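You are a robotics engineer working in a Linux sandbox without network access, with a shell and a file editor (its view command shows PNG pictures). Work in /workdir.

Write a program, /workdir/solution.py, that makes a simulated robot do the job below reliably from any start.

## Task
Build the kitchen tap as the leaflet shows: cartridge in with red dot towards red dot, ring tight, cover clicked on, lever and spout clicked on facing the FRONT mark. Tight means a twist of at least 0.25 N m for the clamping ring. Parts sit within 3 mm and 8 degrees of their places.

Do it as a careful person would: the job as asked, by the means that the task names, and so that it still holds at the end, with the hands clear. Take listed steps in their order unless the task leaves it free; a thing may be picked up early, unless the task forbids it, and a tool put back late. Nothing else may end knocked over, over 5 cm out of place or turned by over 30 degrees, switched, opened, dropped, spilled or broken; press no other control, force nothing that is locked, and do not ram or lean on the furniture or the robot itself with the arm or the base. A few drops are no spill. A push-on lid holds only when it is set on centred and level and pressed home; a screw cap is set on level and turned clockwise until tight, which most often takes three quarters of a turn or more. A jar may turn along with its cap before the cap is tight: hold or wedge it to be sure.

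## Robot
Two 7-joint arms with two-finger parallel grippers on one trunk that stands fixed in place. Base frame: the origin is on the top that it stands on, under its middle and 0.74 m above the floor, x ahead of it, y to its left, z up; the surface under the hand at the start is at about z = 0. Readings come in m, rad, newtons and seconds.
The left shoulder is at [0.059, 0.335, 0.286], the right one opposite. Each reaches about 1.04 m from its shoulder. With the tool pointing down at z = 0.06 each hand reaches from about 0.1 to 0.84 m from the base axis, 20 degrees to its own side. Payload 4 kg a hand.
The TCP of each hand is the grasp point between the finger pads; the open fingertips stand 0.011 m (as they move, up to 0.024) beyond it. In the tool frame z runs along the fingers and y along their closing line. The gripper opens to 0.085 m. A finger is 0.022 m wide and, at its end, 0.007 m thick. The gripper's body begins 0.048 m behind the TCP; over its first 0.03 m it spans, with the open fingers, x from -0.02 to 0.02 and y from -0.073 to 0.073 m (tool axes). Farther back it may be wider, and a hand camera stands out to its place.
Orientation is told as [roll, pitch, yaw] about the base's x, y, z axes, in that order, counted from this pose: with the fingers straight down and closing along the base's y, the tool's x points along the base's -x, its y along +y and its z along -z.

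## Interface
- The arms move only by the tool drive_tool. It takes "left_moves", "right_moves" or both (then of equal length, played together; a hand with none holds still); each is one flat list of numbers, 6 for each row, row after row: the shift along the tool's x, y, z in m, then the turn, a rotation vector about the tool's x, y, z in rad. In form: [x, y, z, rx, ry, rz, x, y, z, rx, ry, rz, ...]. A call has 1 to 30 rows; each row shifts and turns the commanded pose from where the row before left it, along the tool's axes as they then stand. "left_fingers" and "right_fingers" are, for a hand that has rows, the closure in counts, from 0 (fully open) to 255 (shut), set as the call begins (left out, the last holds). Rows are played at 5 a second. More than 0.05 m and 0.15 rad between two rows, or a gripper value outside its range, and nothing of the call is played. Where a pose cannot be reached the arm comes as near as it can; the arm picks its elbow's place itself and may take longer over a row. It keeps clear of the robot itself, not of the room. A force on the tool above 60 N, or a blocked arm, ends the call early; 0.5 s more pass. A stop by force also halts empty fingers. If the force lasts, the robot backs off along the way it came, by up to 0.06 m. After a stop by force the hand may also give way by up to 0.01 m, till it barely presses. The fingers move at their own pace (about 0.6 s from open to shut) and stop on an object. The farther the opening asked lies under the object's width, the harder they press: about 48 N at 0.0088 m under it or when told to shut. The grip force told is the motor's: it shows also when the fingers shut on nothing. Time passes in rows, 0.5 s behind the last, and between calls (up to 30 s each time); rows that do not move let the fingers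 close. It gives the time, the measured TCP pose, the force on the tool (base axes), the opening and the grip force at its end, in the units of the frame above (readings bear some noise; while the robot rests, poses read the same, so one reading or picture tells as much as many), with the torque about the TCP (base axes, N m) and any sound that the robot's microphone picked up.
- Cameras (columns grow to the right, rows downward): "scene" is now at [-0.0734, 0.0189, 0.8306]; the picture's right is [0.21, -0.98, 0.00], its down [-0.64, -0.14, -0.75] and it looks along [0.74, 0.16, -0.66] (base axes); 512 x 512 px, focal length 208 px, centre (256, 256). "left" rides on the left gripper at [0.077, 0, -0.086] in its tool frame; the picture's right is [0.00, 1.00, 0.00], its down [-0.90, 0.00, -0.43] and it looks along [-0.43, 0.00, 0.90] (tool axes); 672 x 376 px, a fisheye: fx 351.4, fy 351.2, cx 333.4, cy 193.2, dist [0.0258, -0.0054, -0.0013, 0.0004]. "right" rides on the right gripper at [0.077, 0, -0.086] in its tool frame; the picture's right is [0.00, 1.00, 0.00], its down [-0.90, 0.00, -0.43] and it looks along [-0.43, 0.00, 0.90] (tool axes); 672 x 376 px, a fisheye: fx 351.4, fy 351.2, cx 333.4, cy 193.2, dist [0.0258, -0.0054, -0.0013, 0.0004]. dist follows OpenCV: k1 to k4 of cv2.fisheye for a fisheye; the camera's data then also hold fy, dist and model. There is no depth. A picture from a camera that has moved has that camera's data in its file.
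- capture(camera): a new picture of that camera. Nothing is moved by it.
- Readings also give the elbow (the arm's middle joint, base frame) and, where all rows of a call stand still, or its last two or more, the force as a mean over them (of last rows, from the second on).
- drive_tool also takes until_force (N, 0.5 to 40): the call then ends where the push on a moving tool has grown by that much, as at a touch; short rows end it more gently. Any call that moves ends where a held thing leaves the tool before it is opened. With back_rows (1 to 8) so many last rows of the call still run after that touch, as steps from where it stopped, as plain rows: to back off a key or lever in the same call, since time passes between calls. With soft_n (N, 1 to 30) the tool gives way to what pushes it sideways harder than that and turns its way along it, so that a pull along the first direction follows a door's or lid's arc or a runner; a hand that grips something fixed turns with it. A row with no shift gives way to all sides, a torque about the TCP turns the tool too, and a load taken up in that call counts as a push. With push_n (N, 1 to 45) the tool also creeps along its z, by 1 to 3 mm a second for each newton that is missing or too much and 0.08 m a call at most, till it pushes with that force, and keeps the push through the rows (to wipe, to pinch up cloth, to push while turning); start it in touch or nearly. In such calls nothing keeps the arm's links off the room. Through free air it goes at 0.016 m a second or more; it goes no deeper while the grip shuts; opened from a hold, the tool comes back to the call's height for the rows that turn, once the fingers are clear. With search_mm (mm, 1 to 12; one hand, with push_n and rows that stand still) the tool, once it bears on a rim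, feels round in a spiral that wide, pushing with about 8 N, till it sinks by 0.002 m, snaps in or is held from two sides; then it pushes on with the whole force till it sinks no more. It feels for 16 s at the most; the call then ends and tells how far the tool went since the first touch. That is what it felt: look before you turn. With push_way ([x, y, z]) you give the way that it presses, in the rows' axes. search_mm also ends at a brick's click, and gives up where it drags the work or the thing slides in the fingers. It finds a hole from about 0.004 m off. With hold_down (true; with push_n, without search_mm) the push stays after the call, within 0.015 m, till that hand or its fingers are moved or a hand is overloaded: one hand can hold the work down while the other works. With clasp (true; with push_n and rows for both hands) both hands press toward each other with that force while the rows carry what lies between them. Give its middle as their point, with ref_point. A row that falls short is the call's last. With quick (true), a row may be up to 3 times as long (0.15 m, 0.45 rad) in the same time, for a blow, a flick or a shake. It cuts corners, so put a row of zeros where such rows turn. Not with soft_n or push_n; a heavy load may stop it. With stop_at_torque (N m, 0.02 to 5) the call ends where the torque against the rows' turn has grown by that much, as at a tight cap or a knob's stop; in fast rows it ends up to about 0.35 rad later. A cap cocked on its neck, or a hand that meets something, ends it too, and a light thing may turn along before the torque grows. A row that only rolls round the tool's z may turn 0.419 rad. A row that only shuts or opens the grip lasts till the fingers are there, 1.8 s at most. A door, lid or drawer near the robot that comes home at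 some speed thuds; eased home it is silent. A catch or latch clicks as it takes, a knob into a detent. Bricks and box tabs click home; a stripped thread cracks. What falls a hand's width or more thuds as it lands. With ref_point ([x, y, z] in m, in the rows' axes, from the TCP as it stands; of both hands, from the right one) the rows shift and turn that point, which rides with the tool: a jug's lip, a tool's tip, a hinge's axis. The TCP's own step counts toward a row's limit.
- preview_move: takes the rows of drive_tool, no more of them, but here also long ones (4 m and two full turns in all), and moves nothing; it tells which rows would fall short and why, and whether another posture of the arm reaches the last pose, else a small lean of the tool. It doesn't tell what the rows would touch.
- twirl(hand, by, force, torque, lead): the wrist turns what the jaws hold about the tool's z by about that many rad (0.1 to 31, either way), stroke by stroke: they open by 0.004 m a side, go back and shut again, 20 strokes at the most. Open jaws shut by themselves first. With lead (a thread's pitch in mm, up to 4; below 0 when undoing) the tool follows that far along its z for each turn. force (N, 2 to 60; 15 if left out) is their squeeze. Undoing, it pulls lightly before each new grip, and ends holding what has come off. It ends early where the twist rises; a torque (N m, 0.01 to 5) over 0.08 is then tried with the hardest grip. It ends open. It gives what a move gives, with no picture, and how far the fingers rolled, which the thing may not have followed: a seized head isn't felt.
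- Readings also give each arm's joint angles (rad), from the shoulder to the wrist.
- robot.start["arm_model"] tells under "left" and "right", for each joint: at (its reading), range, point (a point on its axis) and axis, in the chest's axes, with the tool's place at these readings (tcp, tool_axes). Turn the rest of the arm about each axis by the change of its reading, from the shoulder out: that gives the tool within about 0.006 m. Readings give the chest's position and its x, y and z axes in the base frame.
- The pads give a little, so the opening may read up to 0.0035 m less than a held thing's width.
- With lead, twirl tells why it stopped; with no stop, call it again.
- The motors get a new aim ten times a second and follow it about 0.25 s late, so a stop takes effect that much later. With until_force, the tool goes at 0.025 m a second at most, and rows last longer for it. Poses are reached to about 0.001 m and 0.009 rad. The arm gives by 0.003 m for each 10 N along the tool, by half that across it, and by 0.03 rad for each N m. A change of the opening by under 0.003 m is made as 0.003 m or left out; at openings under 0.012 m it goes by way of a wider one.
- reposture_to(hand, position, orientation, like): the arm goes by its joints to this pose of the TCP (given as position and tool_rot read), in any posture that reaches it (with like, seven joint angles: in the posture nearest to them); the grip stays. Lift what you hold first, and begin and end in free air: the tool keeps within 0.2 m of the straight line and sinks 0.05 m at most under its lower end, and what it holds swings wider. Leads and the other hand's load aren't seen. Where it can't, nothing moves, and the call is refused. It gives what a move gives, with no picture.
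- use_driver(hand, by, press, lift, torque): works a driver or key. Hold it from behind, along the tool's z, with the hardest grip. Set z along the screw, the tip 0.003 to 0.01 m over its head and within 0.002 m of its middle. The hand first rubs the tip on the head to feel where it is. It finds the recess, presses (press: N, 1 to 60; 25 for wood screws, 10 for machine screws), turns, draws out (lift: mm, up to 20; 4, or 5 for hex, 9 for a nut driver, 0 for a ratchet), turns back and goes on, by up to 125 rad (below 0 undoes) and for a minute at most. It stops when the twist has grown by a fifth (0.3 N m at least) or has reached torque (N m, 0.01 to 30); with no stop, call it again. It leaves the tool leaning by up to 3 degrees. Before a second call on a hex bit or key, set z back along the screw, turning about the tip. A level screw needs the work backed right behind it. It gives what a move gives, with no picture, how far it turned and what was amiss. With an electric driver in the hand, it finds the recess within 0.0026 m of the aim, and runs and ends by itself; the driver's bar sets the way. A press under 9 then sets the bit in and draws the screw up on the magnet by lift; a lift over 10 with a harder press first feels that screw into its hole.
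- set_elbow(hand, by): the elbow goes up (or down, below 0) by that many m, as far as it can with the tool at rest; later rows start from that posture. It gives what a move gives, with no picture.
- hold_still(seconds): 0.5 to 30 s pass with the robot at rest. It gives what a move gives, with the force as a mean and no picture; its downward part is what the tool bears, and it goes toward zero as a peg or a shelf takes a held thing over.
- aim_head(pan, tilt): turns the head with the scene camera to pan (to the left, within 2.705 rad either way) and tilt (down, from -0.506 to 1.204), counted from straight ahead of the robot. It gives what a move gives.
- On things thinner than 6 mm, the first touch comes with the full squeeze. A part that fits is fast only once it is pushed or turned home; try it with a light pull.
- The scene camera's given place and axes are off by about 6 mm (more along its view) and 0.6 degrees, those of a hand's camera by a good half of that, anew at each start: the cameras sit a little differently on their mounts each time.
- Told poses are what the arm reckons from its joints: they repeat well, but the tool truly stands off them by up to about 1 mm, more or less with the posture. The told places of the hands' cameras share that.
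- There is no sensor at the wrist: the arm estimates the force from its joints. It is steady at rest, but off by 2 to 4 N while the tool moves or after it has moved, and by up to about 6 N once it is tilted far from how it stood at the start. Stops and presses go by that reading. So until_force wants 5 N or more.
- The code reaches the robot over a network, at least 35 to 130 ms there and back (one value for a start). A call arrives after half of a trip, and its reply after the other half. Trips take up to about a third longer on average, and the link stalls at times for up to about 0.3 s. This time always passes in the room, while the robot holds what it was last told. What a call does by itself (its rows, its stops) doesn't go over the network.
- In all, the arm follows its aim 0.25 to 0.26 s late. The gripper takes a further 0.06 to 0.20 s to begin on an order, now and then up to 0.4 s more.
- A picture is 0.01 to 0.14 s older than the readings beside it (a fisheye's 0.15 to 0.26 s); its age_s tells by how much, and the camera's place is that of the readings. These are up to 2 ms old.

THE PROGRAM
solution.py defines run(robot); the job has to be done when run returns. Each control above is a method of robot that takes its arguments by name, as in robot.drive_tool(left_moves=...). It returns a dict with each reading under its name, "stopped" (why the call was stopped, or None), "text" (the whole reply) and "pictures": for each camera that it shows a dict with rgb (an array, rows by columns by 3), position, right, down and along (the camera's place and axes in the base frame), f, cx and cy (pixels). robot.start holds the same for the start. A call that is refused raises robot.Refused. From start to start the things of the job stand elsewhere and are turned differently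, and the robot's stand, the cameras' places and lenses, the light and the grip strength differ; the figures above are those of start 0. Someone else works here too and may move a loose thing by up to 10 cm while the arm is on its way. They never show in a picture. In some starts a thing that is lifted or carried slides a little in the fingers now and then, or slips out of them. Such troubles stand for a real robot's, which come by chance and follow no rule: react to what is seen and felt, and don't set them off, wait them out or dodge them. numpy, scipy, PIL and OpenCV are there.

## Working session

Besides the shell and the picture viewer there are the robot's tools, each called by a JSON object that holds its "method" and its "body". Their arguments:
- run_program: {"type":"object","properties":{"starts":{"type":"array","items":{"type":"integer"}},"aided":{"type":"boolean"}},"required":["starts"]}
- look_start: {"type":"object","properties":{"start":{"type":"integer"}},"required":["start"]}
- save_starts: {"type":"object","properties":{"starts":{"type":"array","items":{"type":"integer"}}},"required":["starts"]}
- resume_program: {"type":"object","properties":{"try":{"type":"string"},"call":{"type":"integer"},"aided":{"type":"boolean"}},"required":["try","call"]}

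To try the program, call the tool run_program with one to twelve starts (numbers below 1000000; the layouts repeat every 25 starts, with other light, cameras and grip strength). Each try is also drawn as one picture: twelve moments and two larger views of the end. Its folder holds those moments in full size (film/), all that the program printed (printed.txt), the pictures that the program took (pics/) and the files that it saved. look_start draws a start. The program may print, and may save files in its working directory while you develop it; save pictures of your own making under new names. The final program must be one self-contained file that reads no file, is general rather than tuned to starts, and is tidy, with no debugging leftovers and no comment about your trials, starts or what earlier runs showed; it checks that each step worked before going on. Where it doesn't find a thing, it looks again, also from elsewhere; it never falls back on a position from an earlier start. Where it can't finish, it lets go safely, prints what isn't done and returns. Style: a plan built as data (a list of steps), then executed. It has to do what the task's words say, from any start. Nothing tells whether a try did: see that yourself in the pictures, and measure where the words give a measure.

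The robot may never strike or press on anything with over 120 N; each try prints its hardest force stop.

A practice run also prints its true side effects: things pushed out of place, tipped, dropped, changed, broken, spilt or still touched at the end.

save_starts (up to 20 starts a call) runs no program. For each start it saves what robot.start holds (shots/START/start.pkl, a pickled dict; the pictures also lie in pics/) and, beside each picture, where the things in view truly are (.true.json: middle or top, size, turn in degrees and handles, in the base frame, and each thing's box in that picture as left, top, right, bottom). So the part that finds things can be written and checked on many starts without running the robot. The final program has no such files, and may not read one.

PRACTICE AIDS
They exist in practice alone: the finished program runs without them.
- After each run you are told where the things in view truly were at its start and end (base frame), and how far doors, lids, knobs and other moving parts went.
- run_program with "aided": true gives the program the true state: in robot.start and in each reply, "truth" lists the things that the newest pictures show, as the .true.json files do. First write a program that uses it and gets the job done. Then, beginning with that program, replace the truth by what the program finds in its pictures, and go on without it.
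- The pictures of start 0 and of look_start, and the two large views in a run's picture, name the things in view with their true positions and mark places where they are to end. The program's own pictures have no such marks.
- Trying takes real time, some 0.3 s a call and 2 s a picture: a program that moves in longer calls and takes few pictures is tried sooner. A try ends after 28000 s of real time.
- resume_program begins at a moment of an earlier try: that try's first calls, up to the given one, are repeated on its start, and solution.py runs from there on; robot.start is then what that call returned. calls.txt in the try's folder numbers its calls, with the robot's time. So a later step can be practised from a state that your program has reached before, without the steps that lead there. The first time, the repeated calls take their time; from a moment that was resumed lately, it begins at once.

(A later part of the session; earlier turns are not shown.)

View /workdir/runs/003_start6/pics/000_scene.png

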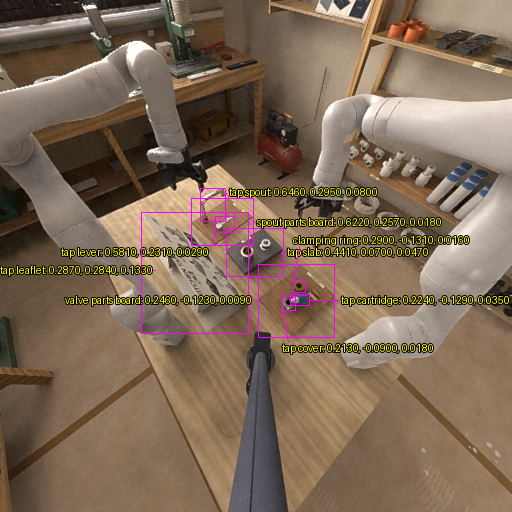

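View /workdir/tmp/m1.png

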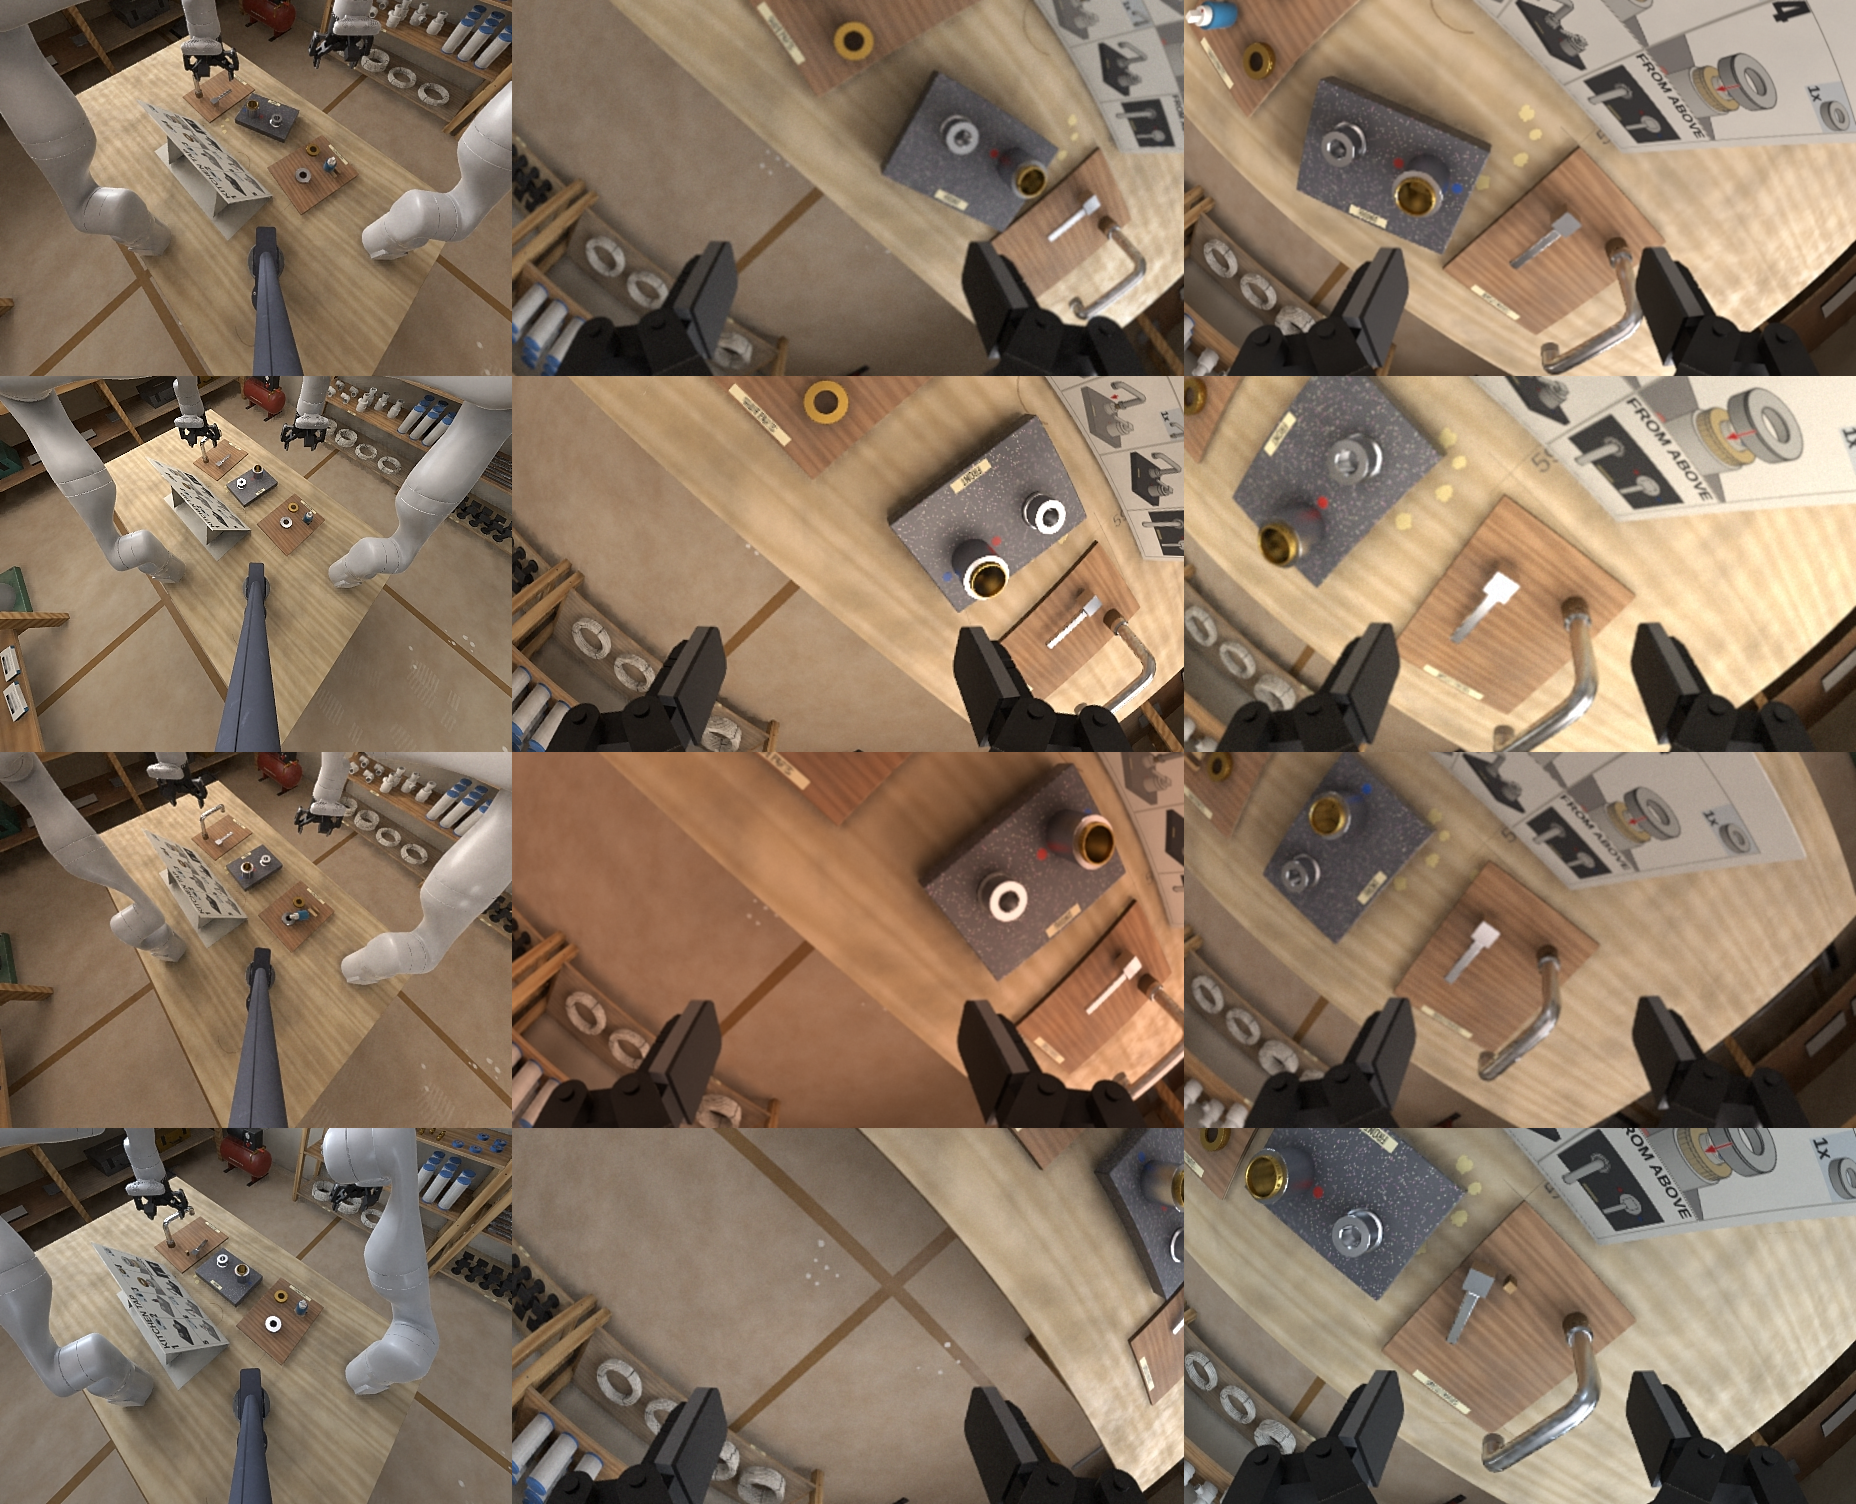

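View /workdir/tmp/m2.png

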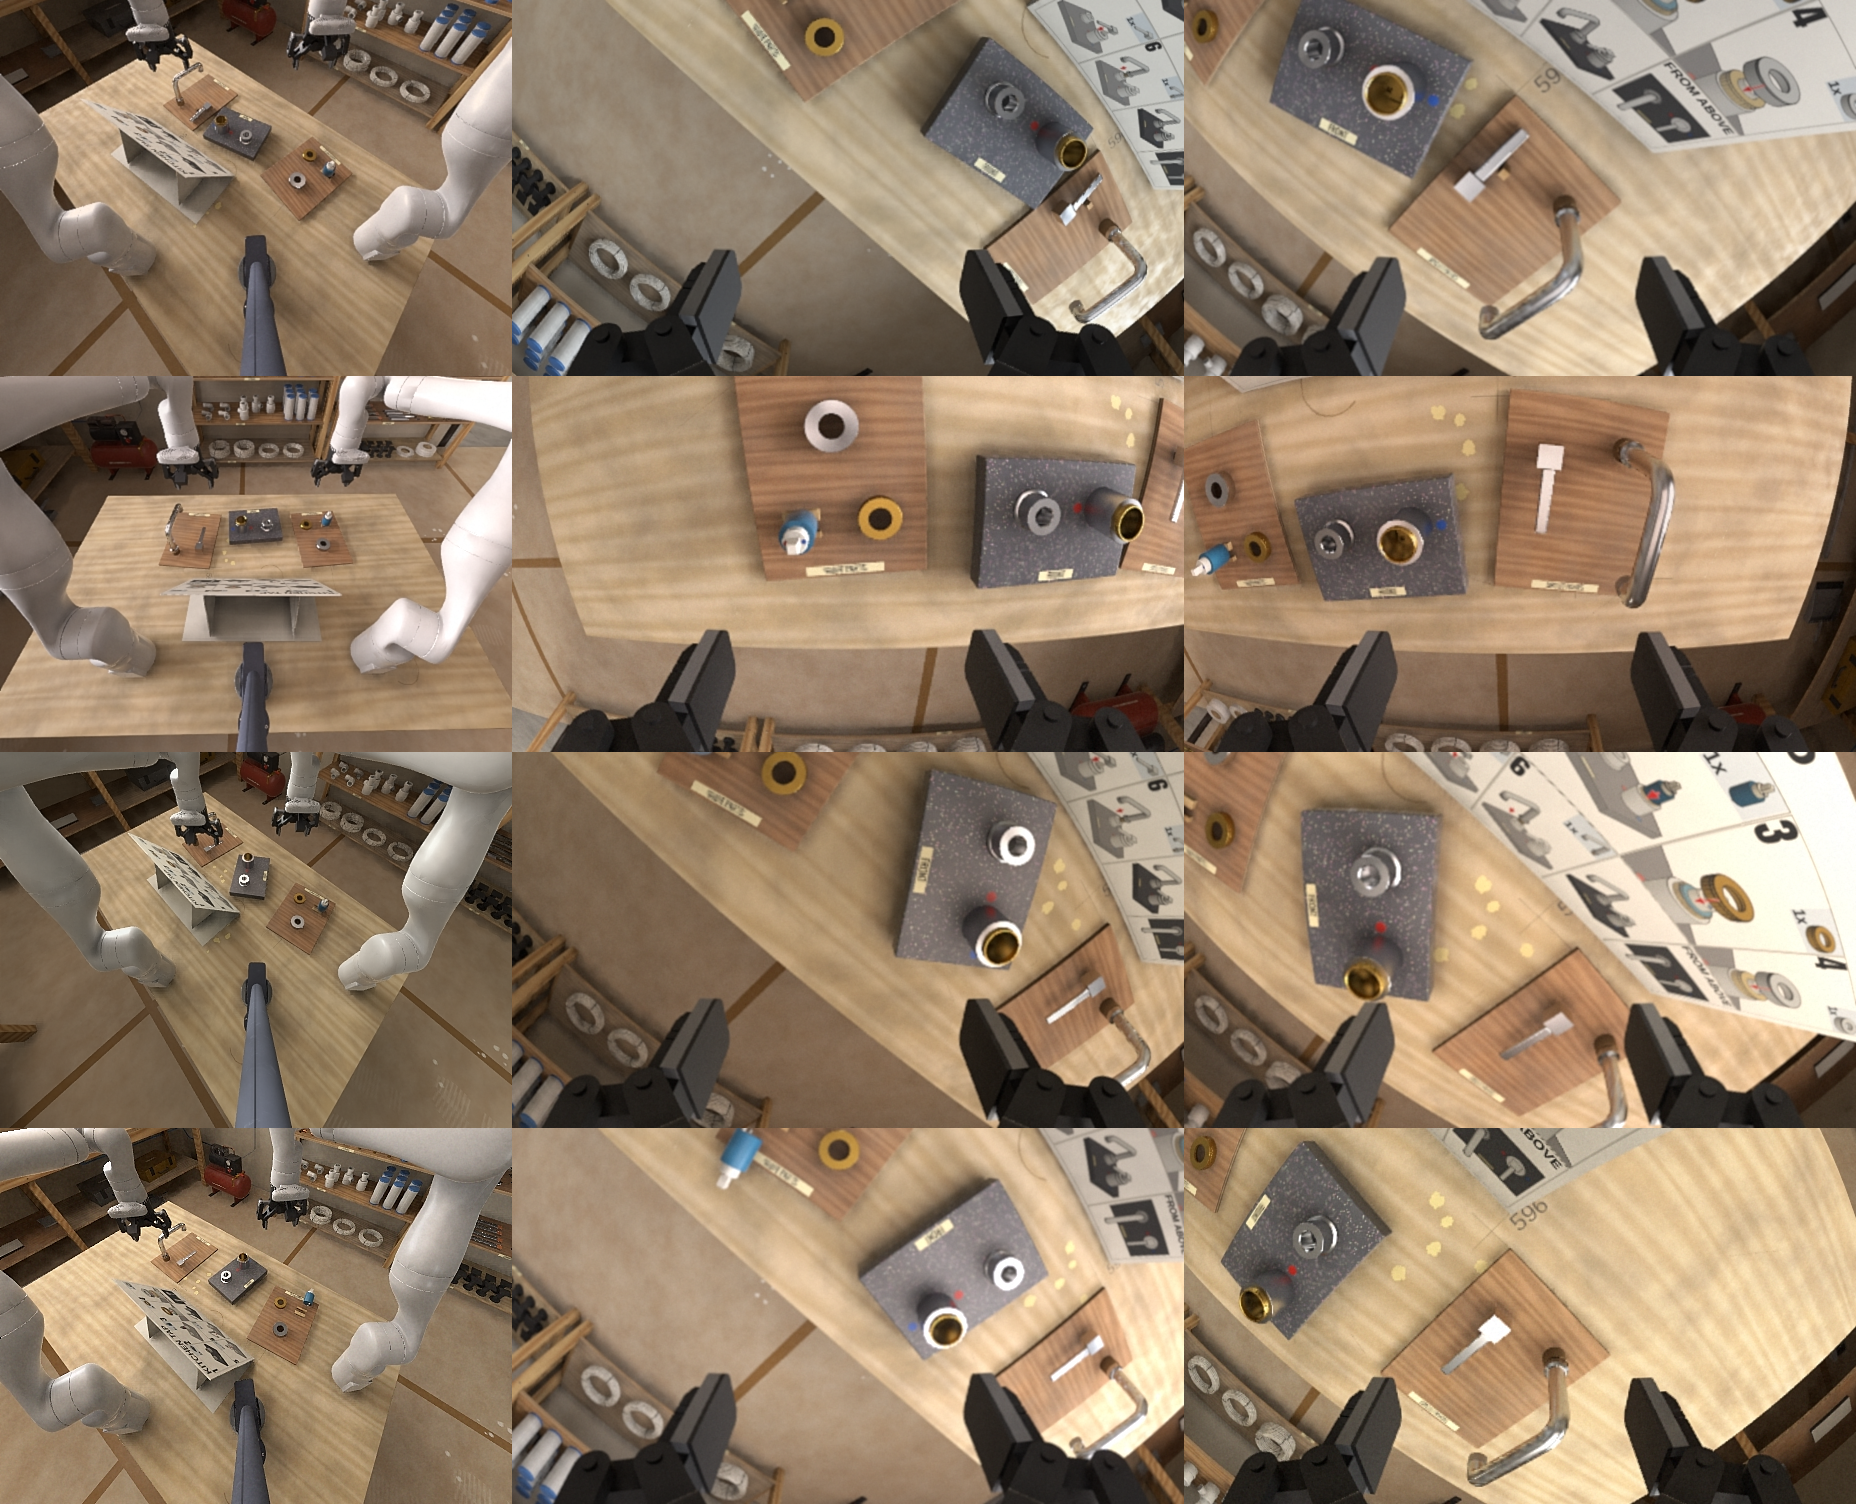

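```bash
cd /workdir; mkdir -p dev; cat > dev/base.py <<'E'
import numpy as np, cv2, pickle
from scipy.spatial.transform import Rotation as Rot
R0=np.diag([-1.,1,-1])
def rz(a): return Rot.from_rotvec([0,0,a]).as_matrix()
def ry(a): return Rot.from_rotvec([0,a,0]).as_matrix()
def wrap(a): return (a+np.pi)%(2*np.pi)-np.pi
def down(yaw,pitch=0): return rz(yaw)@ry(pitch)@R0
class Bot:
    def __init__(s,robot):
        s.r=robot; s.last=robot.start; s.shots=[]
    def pose(s,h):
        return np.array(s.last[h+'_position']),Rot.from_euler('xyz',s.last[h+'_tool_rot']).as_matrix()@R0
    def yaw(s,h):
        R=s.pose(h)[1]; return np.arctan2(-R[0,1],R[1,1])
    def call(s,name,**k):
        r=getattr(s.r,name)(**k)
        if 'left_position' in r: s.last=r
        return r
    def rows(s,h,p,R,step=0.04,turn=0.14,spin=None):
        p0,Ra=s.pose(h)
        rv=Rot.from_matrix(R@Ra.T).as_rotvec()
        if spin is not None:
            rest=Rot.from_matrix(rz(-spin)@R@Ra.T).as_rotvec()
        else: spin=0; rest=rv
        n=max(1,int(np.ceil(max(np.linalg.norm(p-p0)/step,(abs(spin)+np.linalg.norm(rest))/turn))))
        out=[];pp,RR=p0,Ra
        for i in range(1,n+1):
            t=i/n; pi=p0+(p-p0)*t; Ri=rz(spin*t)@Rot.from_rotvec(rest*t).as_matrix()@Ra
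            out.append(list(RR.T@(pi-pp))+list(Rot.from_matrix(RR.T@Ri).as_rotvec())); pp,RR=pi,Ri
        return out
    def go(s,h,p,yaw=None,pitch=0,step=0.04,turn=0.14,fingers=None,R=None,**k):
        p=np.array(p,float)
        if R is None and yaw is None: R=s.pose(h)[1]
        if R is None: R=down(yaw,pitch)
        yaw=np.arctan2(-R[0,1],R[1,1])
        d=wrap(yaw-s.yaw(h)); q=s.last[h+'_joint angles'][6]; sg=-1 if h=='left' else 1
        if abs(q+sg*d)>2.95: d-=np.sign(d)*2*np.pi
        rows=s.rows(h,p,R,step,turn,d)
        for i in range(0,len(rows),30):
            a={h+'_moves':[float(x) for r in rows[i:i+30] for x in r]}
            if fingers is not None: a[h+'_fingers']=int(fingers)
            r=s.call('drive_tool',**a,**k)
            if r['stopped']: break
        pe,Re=s.pose(h)
        print('go',h,p.round(4),'err',((pe-p)*1000).round(1),np.degrees(Rot.from_matrix(Re@R.T).as_rotvec()).round(2),'q7',r[h+'_joint angles'][6],'F',r[h+'_ft_force'],'gap',r[h+'_finger_gap'],r['stopped'] or '')
        return r
    def grip(s,h,c,n=1):
        r=s.call('drive_tool',**{h+'_moves':[0.]*6*n,h+'_fingers':int(c)}); print('grip',c,r[h+'_finger_gap'],r[h+'_finger_force'],r[h+'_ft_force']); return r
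    def shot(s,h,tag=''):
        r=s.r.capture(camera=h); pic=r['pictures'][h]
        s.shots.append(dict(tag=tag,cam=h,pic=pic,pose=s.pose(h) if h!='scene' else None,truth=r.get('truth')))
        return pic
    def save(s): pickle.dump(s.shots,open('shots.pkl','wb'))
    def truth(s):
        t=s.r.start['truth']
        t=t['things'] if isinstance(t,dict) and 'things' in t else t
        return {x['name']:x for x in t}
E
cat > dev/e1.py <<'E'
def run(robot):
    b=Bot(robot)
    print(robot.start['truth'])
    T=b.truth()
    r=b.go('left',[0.50,0.15,0.36],np.radians(133))
    print(r.keys()); print(r['text']); print(r['pictures'].keys())
    b.go('left',[0.44,0.15,0.30],np.radians(133),pitch=-0.5)
    r=robot.capture(camera='left'); print(r.keys(), r['text'])
    b.shot('left')
    for d in (-0.1,0.1):
        b.go('left',[0.41+d*.73,0.18+d*.68,0.25],np.radians(133),pitch=-0.5); b.shot('left')
        b.go('left',[0.43+d*.73,0.16+d*.68,0.19],np.radians(133),pitch=-0.3); b.shot('left')
        b.go('left',[0.44,0.15,0.30],np.radians(133),pitch=-0.5)
    b.go('left',[0.50,0.3,0.36],np.radians(90))
    b.save()
E
cat dev/base.py dev/e1.py > solution.py
```

```text
(no output)
```

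{"method": "run_program", "body": {"starts": [1], "aided": true}}

```text
start 1: the program ran to its end; ended at 16 s after 15 calls; force stops 0; side effects: none; picture: runs/004_start1/film.png
truly, at the start (base frame, m): tap slab middle [0.462, 0.017, 0.047], turned -58.0 degrees; tap cartridge middle [0.277, -0.245, 0.052], turned 41.0 degrees; clamping ring middle [0.34, -0.19, 0.016], turned 41.0 degrees; tap cover middle [0.237, -0.162, 0.018], turned -54.0 degrees; tap lever middle [0.582, 0.171, 0.029], turned 42.0 degrees; tap spout middle [0.656, 0.223, 0.08], turned 42.0 degrees; tap leaflet middle [0.339, 0.255, 0.133], turned 43.0 degrees; spout parts board middle [0.626, 0.189, 0.018], turned 42.0 degrees; valve parts board middle [0.272, -0.176, 0.009], turned 41.0 degrees
truly, at the end (base frame, m): tap slab middle [0.462, 0.017, 0.047], turned -58.0 degrees; tap cartridge middle [0.277, -0.245, 0.052], turned 41.0 degrees; clamping ring middle [0.34, -0.19, 0.016], turned 41.0 degrees; tap cover middle [0.237, -0.162, 0.018], turned -54.0 degrees; tap lever middle [0.582, 0.171, 0.029], turned 42.0 degrees; tap spout middle [0.656, 0.223, 0.08], turned 42.0 degrees; tap leaflet middle [0.339, 0.255, 0.133], turned 43.0 degrees; valve parts board middle [0.272, -0.176, 0.009], turned 41.0 degrees; spout parts board middle [0.626, 0.189, 0.018], turned 42.0 degrees
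], 'yaw': 42.0, 'tilt': 0, 'foot_top_z': [0.0, 0.035]}, {'name': 'valve parts board', 'centre': [0.272, -0.176, 0.009], 'size': [0.19, 0.25, 0.018], 'yaw': 41.0, 'tilt': 0, 'foot_top_z': [0.0, 0.018]}]
go left [0.5  0.15 0.36] err [-0.2 -1.2  0. ] [0.05 0.28 0.33] q7 0.307 F [0.6, -1.1, 1.0] gap 0.0851 
dict_keys(['stopped', 'text', 't', 'left_position', 'left_tool_rot', 'left_ft_force', 'left_ft_torque', 'left_finger_gap', 'left_finger_force', 'left_joint angles', 'left_elbow', 'right_position', 'right_tool_rot', 'right_ft_force', 'right_ft_torque', 'right_finger_gap', 'right_finger_force', 'right_joint angles', 'right_elbow', "left joints allow a turn about the tool's z of", 'chest position', 'chest axes', 'head pan, tilt', 'truth', 'pictures'])
t: 4.0
left_position: [0.4998, 0.1488, 0.36]
left_tool_rot: [0.003, -0.004, 2.327]
left_ft_force: [0.6, -1.1, 1.0]
left_ft_torque: [0.36, 0.27, -0.04]
left_finger_gap: 0.0851
left_finger_force: 0.2
left_joint angles: [0.166, 0.424, -0.37, 1.178, 0.148, 1.569, 0.307]
left_elbow: [0.23, 0.307, 0.6699]
right_position: [0.4867, -0.2421, 0.3234]
right_tool_rot: [0.0, 0.0, 0.0]
right_ft_force: [-0.1, 0.0, -0.1]
right_ft_torque: [0.0, -0.03, 0.0]
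right_finger_gap: 0.0851
right_finger_force: 0.0
right_joint angles: [-0.482, 0.524, -1.136, 1.415, 0.471, 1.497, 2.506]
right_elbow: [0.2379, -0.4331, 0.6531]
left joints allow a turn about the tool's z of: [3.316, -3.665]
chest position: [-0.0, 0.0001, 0.2858]
chest axes: [[1.0, 0.0, 0.0], [0.0, 1.0, 0.0], [0.0, 0.0, 1.0]]
head pan, tilt: [-0.127, 1.033]
dict_keys([])
go left [0.44 0.15 0.3 ] err [0.3 1.  0.9] [-0.23 -0.42 -0.38] q7 0.168 F [-0.7, -1.9, 0.9] gap 0.0851 
dict_keys(['stopped', 'text', 'taken', 'truth', 'pictures']) taken
go left [0.337 0.112 0.25 ] err [-0.2  0.  -0.4] [ 0.3   0.01 -0.3 ] q7 -0.052 F [-0.3, -1.5, 2.9] gap 0.0851 
go left [0.357 0.092 0.19 ] err [ 0.2 -0.1  0.4] [-0.17  0.52  0.14] q7 -0.054 F [-0.1, -1.7, 1.7] gap 0.0851 
go left [0.44 0.15 0.3 ] err [-1.1  1.4  0.5] [-0.11 -0.38  0.39] q7 0.164 F [-0.1, -2.1, 0.9] gap 0.0851 
go left [0.483 0.248 0.25 ] err [ 0.7 -0.1 -0.3] [ 0.13  0.12 -0.19] q7 0.332 F [-1.0, -1.2, 2.0] gap 0.0851 
go left [0.503 0.228 0.19 ] err [ 0. -1.  0.] [ 0.24 -0.    0.16] q7 0.3 F [-0.9, -2.3, 1.6] gap 0.0851 
go left [0.44 0.15 0.3 ] err [-0.9  0.9  0.1] [-0.31 -0.42 -0.24] q7 0.162 F [-0.8, -2.2, 1.7] gap 0.0851 
go left [0.5  0.3  0.36] err [0.6 0.7 0.1] [-0.11  0.23  0.13] q7 1.361 F [0.9, -0.7, 0.5] gap 0.0851
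```

```bash
cd /workdir; ls runs/004_start1 runs/004_start1/pics; cat runs/004_start1/calls.txt | cut -c1-150| head -5; python3 - <<'E'
import cv2,glob,numpy as np
f=sorted(glob.glob('runs/004_start1/pics/*left.png'))[2:]
ims=[cv2.imread(x)[::-1,::-1] for x in f]
print(f)
cv2.imwrite('tmp/a.png',cv2.resize(np.vstack([np.hstack([ims[3],ims[1]]),np.hstack([ims[4],ims[2]])]),None,fx=1.4,fy=1.4,interpolation=cv2.INTER_CUBIC))
E
```

```text
runs/004_start1:
calls.txt
film
film.png
pics
printed.txt
shots.pkl
solution.py

runs/004_start1/pics:
000_left.json
000_left.png
000_right.json
000_right.png
000_scene.json
000_scene.png
004_left.json
004_left.png
005_left.json
005_left.png
007_left.json
007_left.png
009_left.json
009_left.png
013_left.json
013_left.png
015_left.json
015_left.png
1 4.0 s drive_tool
2 5.3 s drive_tool
3 5.4 s capture
4 5.5 s capture
5 6.8 s drive_tool
['runs/004_start1/pics/005_left.png', 'runs/004_start1/pics/007_left.png', 'runs/004_start1/pics/009_left.png', 'runs/004_start1/pics/013_left.png', 'runs/004_start1/pics/015_left.png']
```

View /workdir/tmp/a.png

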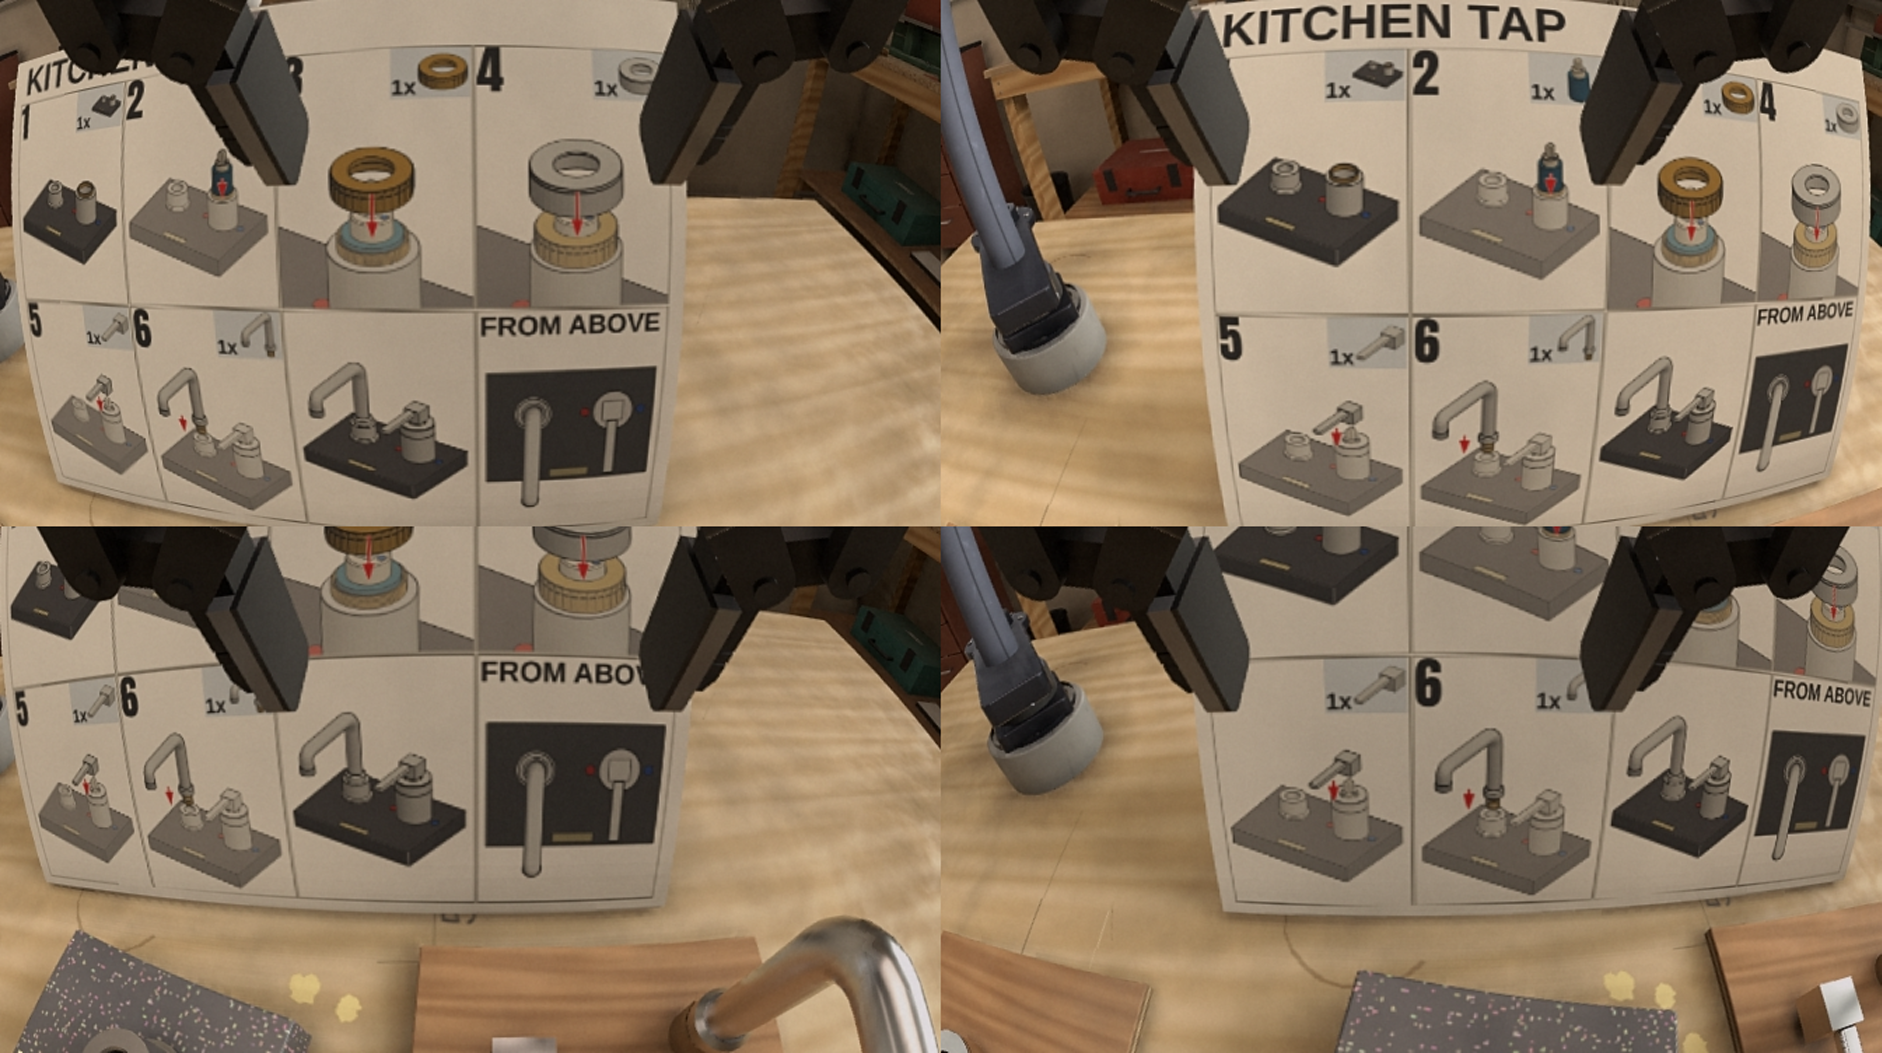

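```bash
cd /workdir; cat >> dev/base.py <<'E'
CAM=np.array([0.077,0,-0.086]); ALONG=np.array([-0.4305,0,0.9026])
def viewpose(target,dist,yaw,pitch=0,up=0):
    R=down(yaw,pitch); al=ry(up)@ALONG
    return np.array(target)-R@(CAM+al*dist),R
E
cat > dev/e2.py <<'E'
def run(robot):
    b=Bot(robot); T=b.truth()
    def look(h,t,dist,yaw,pitch=0,tag='',up=0):
        p,R=viewpose(t,dist,np.radians(yaw),pitch,up); b.go(h,p,R=R); b.shot(h,tag)
    S=T['tap slab']; c=np.array(S['centre']); a=np.radians(S['yaw']); ex=np.array([np.cos(a),np.sin(a),0])
    body=c+ex*0.04; body[2]=0.094; sock=c-ex*0.05; sock[2]=0.06
    b.go('right',[0.42,-0.27,0.25],0)
    for nm,z in (('tap cartridge',0.07),('clamping ring',0.02),('tap cover',0.025)):
        t=np.array(T[nm]['centre']); t[2]=z
        for yaw,pi,d in ((0,0.42,0.15),(0,0,0.16),(-90,0,0.16),(-90,-0.5,0.16),(-180,-0.4,0.17)):
            if nm!='tap cartridge' and yaw==-180: continue
            if nm=='clamping ring' and yaw==-90: yaw=20
            p,R=viewpose(t,d,np.radians(yaw),pi)
            q=b.pose('right')[0]; b.go('right',[q[0],q[1],0.17]); b.go('right',[p[0],p[1],0.17],R=R)
            look('right',t,d,yaw,pi,nm)
    q=b.pose('right')[0]; b.go('right',[q[0],q[1],0.25]); b.go('right',[0.45,-0.3,0.3],0)
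    b.go('left',[0.5,0.0,0.3],0)
    for t,nm in ((body,'body'),(sock,'sock')):
      for yaw,pi,d in ((0,0.42,0.14),(0,0,0.15),(90,0,0.15),(90,-0.5,0.17),(180,0,0.15)):
        p,R=viewpose(t,d,np.radians(yaw),pi)
        q=b.pose('left')[0]; b.go('left',[q[0],q[1],0.2]); b.go('left',[p[0],p[1],0.2],R=R)
        look('left',t,d,yaw,pi,nm)
    q=b.pose('left')[0]; b.go('left',[q[0],q[1],0.25])
    t=np.array(T['tap lever']['centre'])
    for yaw,pi,d in ((0,0.42,0.17),(90,0,0.17),(90,-0.6,0.2)):
        p,R=viewpose(t,d,np.radians(yaw),pi)
        q=b.pose('left')[0]; b.go('left',[q[0],q[1],0.22]); b.go('left',[p[0],p[1],0.22],R=R)
        look('left',t,d,yaw,pi,'lever')
    t=np.array(T['tap spout']['centre'])
    for yaw,pi,d in ((90,-0.7,0.27),(90,0,0.27),(0,0.42,0.27),(0,0,0.27)):
        p,R=viewpose(t,d,np.radians(yaw),pi)
        q=b.pose('left')[0]; b.go('left',[q[0],q[1],0.25]); b.go('left',[p[0],p[1],0.25],R=R)
        look('left',t,d,yaw,pi,'spout')
    b.save()
E
cat dev/base.py dev/e2.py > solution.py
```

```text
(no output)
```

{"method": "run_program", "body": {"starts": [16], "aided": true}}

```text
start 16: the program ran to its end; ended at 160 s after 127 calls; force stops 0; side effects: none; picture: runs/005_start16/film.png
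truly, at the start (base frame, m): tap slab middle [0.507, -0.007, 0.047], turned 94.0 degrees; tap cartridge middle [0.518, -0.305, 0.052], turned 95.0 degrees; clamping ring middle [0.511, -0.221, 0.016], turned 95.0 degrees; tap cover middle [0.415, -0.271, 0.018], turned 95.0 degrees; tap lever middle [0.44, 0.199, 0.029], turned 85.0 degrees; tap spout middle [0.46, 0.288, 0.08], turned 85.0 degrees; valve parts board middle [0.46, -0.267, 0.009], turned 95.0 degrees; spout parts board middle [0.46, 0.243, 0.018], turned 85.0 degrees; tap leaflet middle [0.192, 0.003, 0.133], turned 89.0 degrees
truly, at the end (base frame, m): tap slab middle [0.507, -0.007, 0.047], turned 94.0 degrees; tap cartridge middle [0.518, -0.305, 0.052], turned 95.0 degrees; clamping ring middle [0.461, -0.225, 0.016], turned 99.0 degrees; tap cover middle [0.415, -0.271, 0.018], turned 95.0 degrees; tap lever middle [0.44, 0.199, 0.029], turned 85.0 degrees; tap spout middle [0.46, 0.288, 0.08], turned 85.0 degrees; spout parts board middle [0.46, 0.243, 0.018], turned 85.0 degrees; valve parts board middle [0.46, -0.267, 0.009], turned 95.0 degrees; tap leaflet middle [0.192, 0.003, 0.133], turned 89.0 degrees
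[0.  0.4 0.6] [ 0.    0.   -0.03] q7 -0.522 F [0.1, 1.2, -1.2] gap 0.0853 
go left [ 0.4981 -0.0565  0.25  ] err [ 0.3 -0.8 -1.6] [ 0.    0.   -0.06] q7 -0.564 F [1.6, 2.8, -0.9] gap 0.0853 
go left [ 0.4984 -0.0573  0.22  ] err [0.  0.5 0.4] [-0.11  0.   -0.  ] q7 -0.555 F [1.3, 1.1, -0.3] gap 0.0853 
go left [0.471 0.199 0.22 ] err [-0.8  0.2  0.1] [-0.1  -0.    0.33] q7 2.745 F [1.3, 2.1, 0.7] gap 0.0853 
go left [0.471 0.199 0.089] err [-0.3  0.   1.4] [ 0.    0.06 -0.17] q7 2.754 F [1.8, 2.4, -0.2] gap 0.0853 
go left [0.4707 0.199  0.22  ] err [-0.2  0.2 -1.4] [0.37 0.17 0.12] q7 2.752 F [2.7, 2.7, -0.1] gap 0.0853 
go left [0.44   0.2028 0.22  ] err [ 0.2 -0.   0. ] [-0.    0.11  0.01] q7 1.232 F [1.5, 3.5, 0.0] gap 0.0853 
go left [0.44   0.2028 0.0964] err [ 0.2 -0.3  0.4] [ 0.   0.  -0.1] q7 1.234 F [3.2, 4.0, 1.6] gap 0.0853 
go left [0.4402 0.2025 0.22  ] err [-0.4 -0.4  1.3] [-0.06 -0.29  0.  ] q7 1.236 F [2.6, 2.6, 0.4] gap 0.0853 
go left [0.44   0.1381 0.22  ] err [ 0.6 -0.2 -0.5] [ 0.11 -0.09  0.12] q7 0.71 F [2.4, 0.6, 1.0] gap 0.0853 
go left [0.44   0.1381 0.1019] err [-0.1  0.5 -0.6] [-0.17  0.05 -0.3 ] q7 0.6 F [1.9, 2.2, 1.0] gap 0.0853 
go left [0.4399 0.1386 0.25  ] err [-0.2  0.8  0.5] [-0.34  0.05  0.09] q7 0.742 F [1.2, 1.0, 0.3] gap 0.0853 
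go left [0.46   0.1564 0.25  ] err [ 0.4 -1.3  0. ] [0.23 0.18 0.33] q7 0.759 F [0.9, 1.5, 0.8] gap 0.0853 
go left [0.46   0.1564 0.1753] err [-0.3  1.  -0.2] [ 0.52  0.09 -0.26] q7 0.684 F [0.2, 1.8, -0.1] gap 0.0853 
go left [0.4597 0.1574 0.25  ] err [-0.3  0.3  0.1] [-0.52 -0.17 -0.09] q7 0.764 F [0.9, 2.0, 0.7] gap 0.0853 
go left [0.46   0.2488 0.25  ] err [0.7 0.  0.4] [ 0.17 -0.11 -0.1 ] q7 1.368 F [3.0, 2.5, 0.6] gap 0.0853 
go left [0.46   0.2488 0.2377] err [-0.9 -0.6 -0.6] [-0.11 -0.    0.41] q7 1.365 F [1.1, 3.1, 0.0] gap 0.0853 
go left [0.4591 0.2482 0.25  ] err [0.4 0.8 0.6] [ 0.11  0.   -0.23] q7 1.367 F [1.6, 1.9, -0.3] gap 0.0853 
go left [0.4885 0.288  0.25  ] err [-0.5 -0.4  0. ] [-0.16  0.23 -0.1 ] q7 2.943 F [1.3, 0.9, -0.4] gap 0.0853 
go left [0.4885 0.288  0.24  ] err [ 0.1 -0.1 -0.9] [-0.1  -0.06 -0.07] q7 2.941 F [1.1, 3.1, -1.0] gap 0.0853 
go left [0.4886 0.2879 0.25  ] err [0.4 0.  0.7] [-0.   -0.23  0.  ] q7 2.941 F [2.1, 3.9, 1.7] gap 0.0853 
go left [0.4208 0.288  0.25  ] err [ 0.2 -0.3  0. ] [0.4  0.   0.11] q7 2.89 F [1.2, 3.2, 1.2] gap 0.0853 
go left [0.4208 0.288  0.2377] err [-0.8  0.  -0.3] [-0.11  0.    0.  ] q7 2.896 F [0.9, 3.5, -0.1] gap 0.0853
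```

```bash
cd /workdir; cat > dev/mont.py <<'E'
import pickle,sys,cv2,numpy as np
def mont(ims,cols,fn='/workdir/tmp/a.png',scale=1,bgr=False):
    ims=[cv2.resize(np.ascontiguousarray(i),None,fx=scale,fy=scale,interpolation=cv2.INTER_CUBIC) if scale!=1 else i for i in ims]
    h=max(i.shape[0] for i in ims); w=max(i.shape[1] for i in ims)
    rows=-(-len(ims)//cols); out=np.zeros((rows*h,cols*w,3),np.uint8)
    for k,i in enumerate(ims):
        if i.ndim==2: i=np.dstack([i]*3)
        out[k//cols*h:k//cols*h+i.shape[0],k%cols*w:k%cols*w+i.shape[1]]=i
    cv2.imwrite(fn,out if bgr else out[...,::-1])
E
python3 - <<'E'
import sys; sys.path.insert(0,'dev')
from mont import *
S=pickle.load(open('runs/005_start16/shots.pkl','rb'))
print([s['tag'] for s in S])
mont([s['pic']['rgb'][70:320,220:450] for s in S[:13] if s['tag']!='x'][:13],5,scale=1.6)
mont([s['pic']['rgb'][60:320,200:470] for s in S[13:23]],5,'tmp/b.png',scale=1.4)
E
```

```text
['tap cartridge', 'tap cartridge', 'tap cartridge', 'tap cartridge', 'tap cartridge', 'clamping ring', 'clamping ring', 'clamping ring', 'clamping ring', 'tap cover', 'tap cover', 'tap cover', 'tap cover', 'body', 'body', 'body', 'body', 'body', 'sock', 'sock', 'sock', 'sock', 'sock', 'lever', 'lever', 'lever', 'spout', 'spout', 'spout', 'spout']
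```

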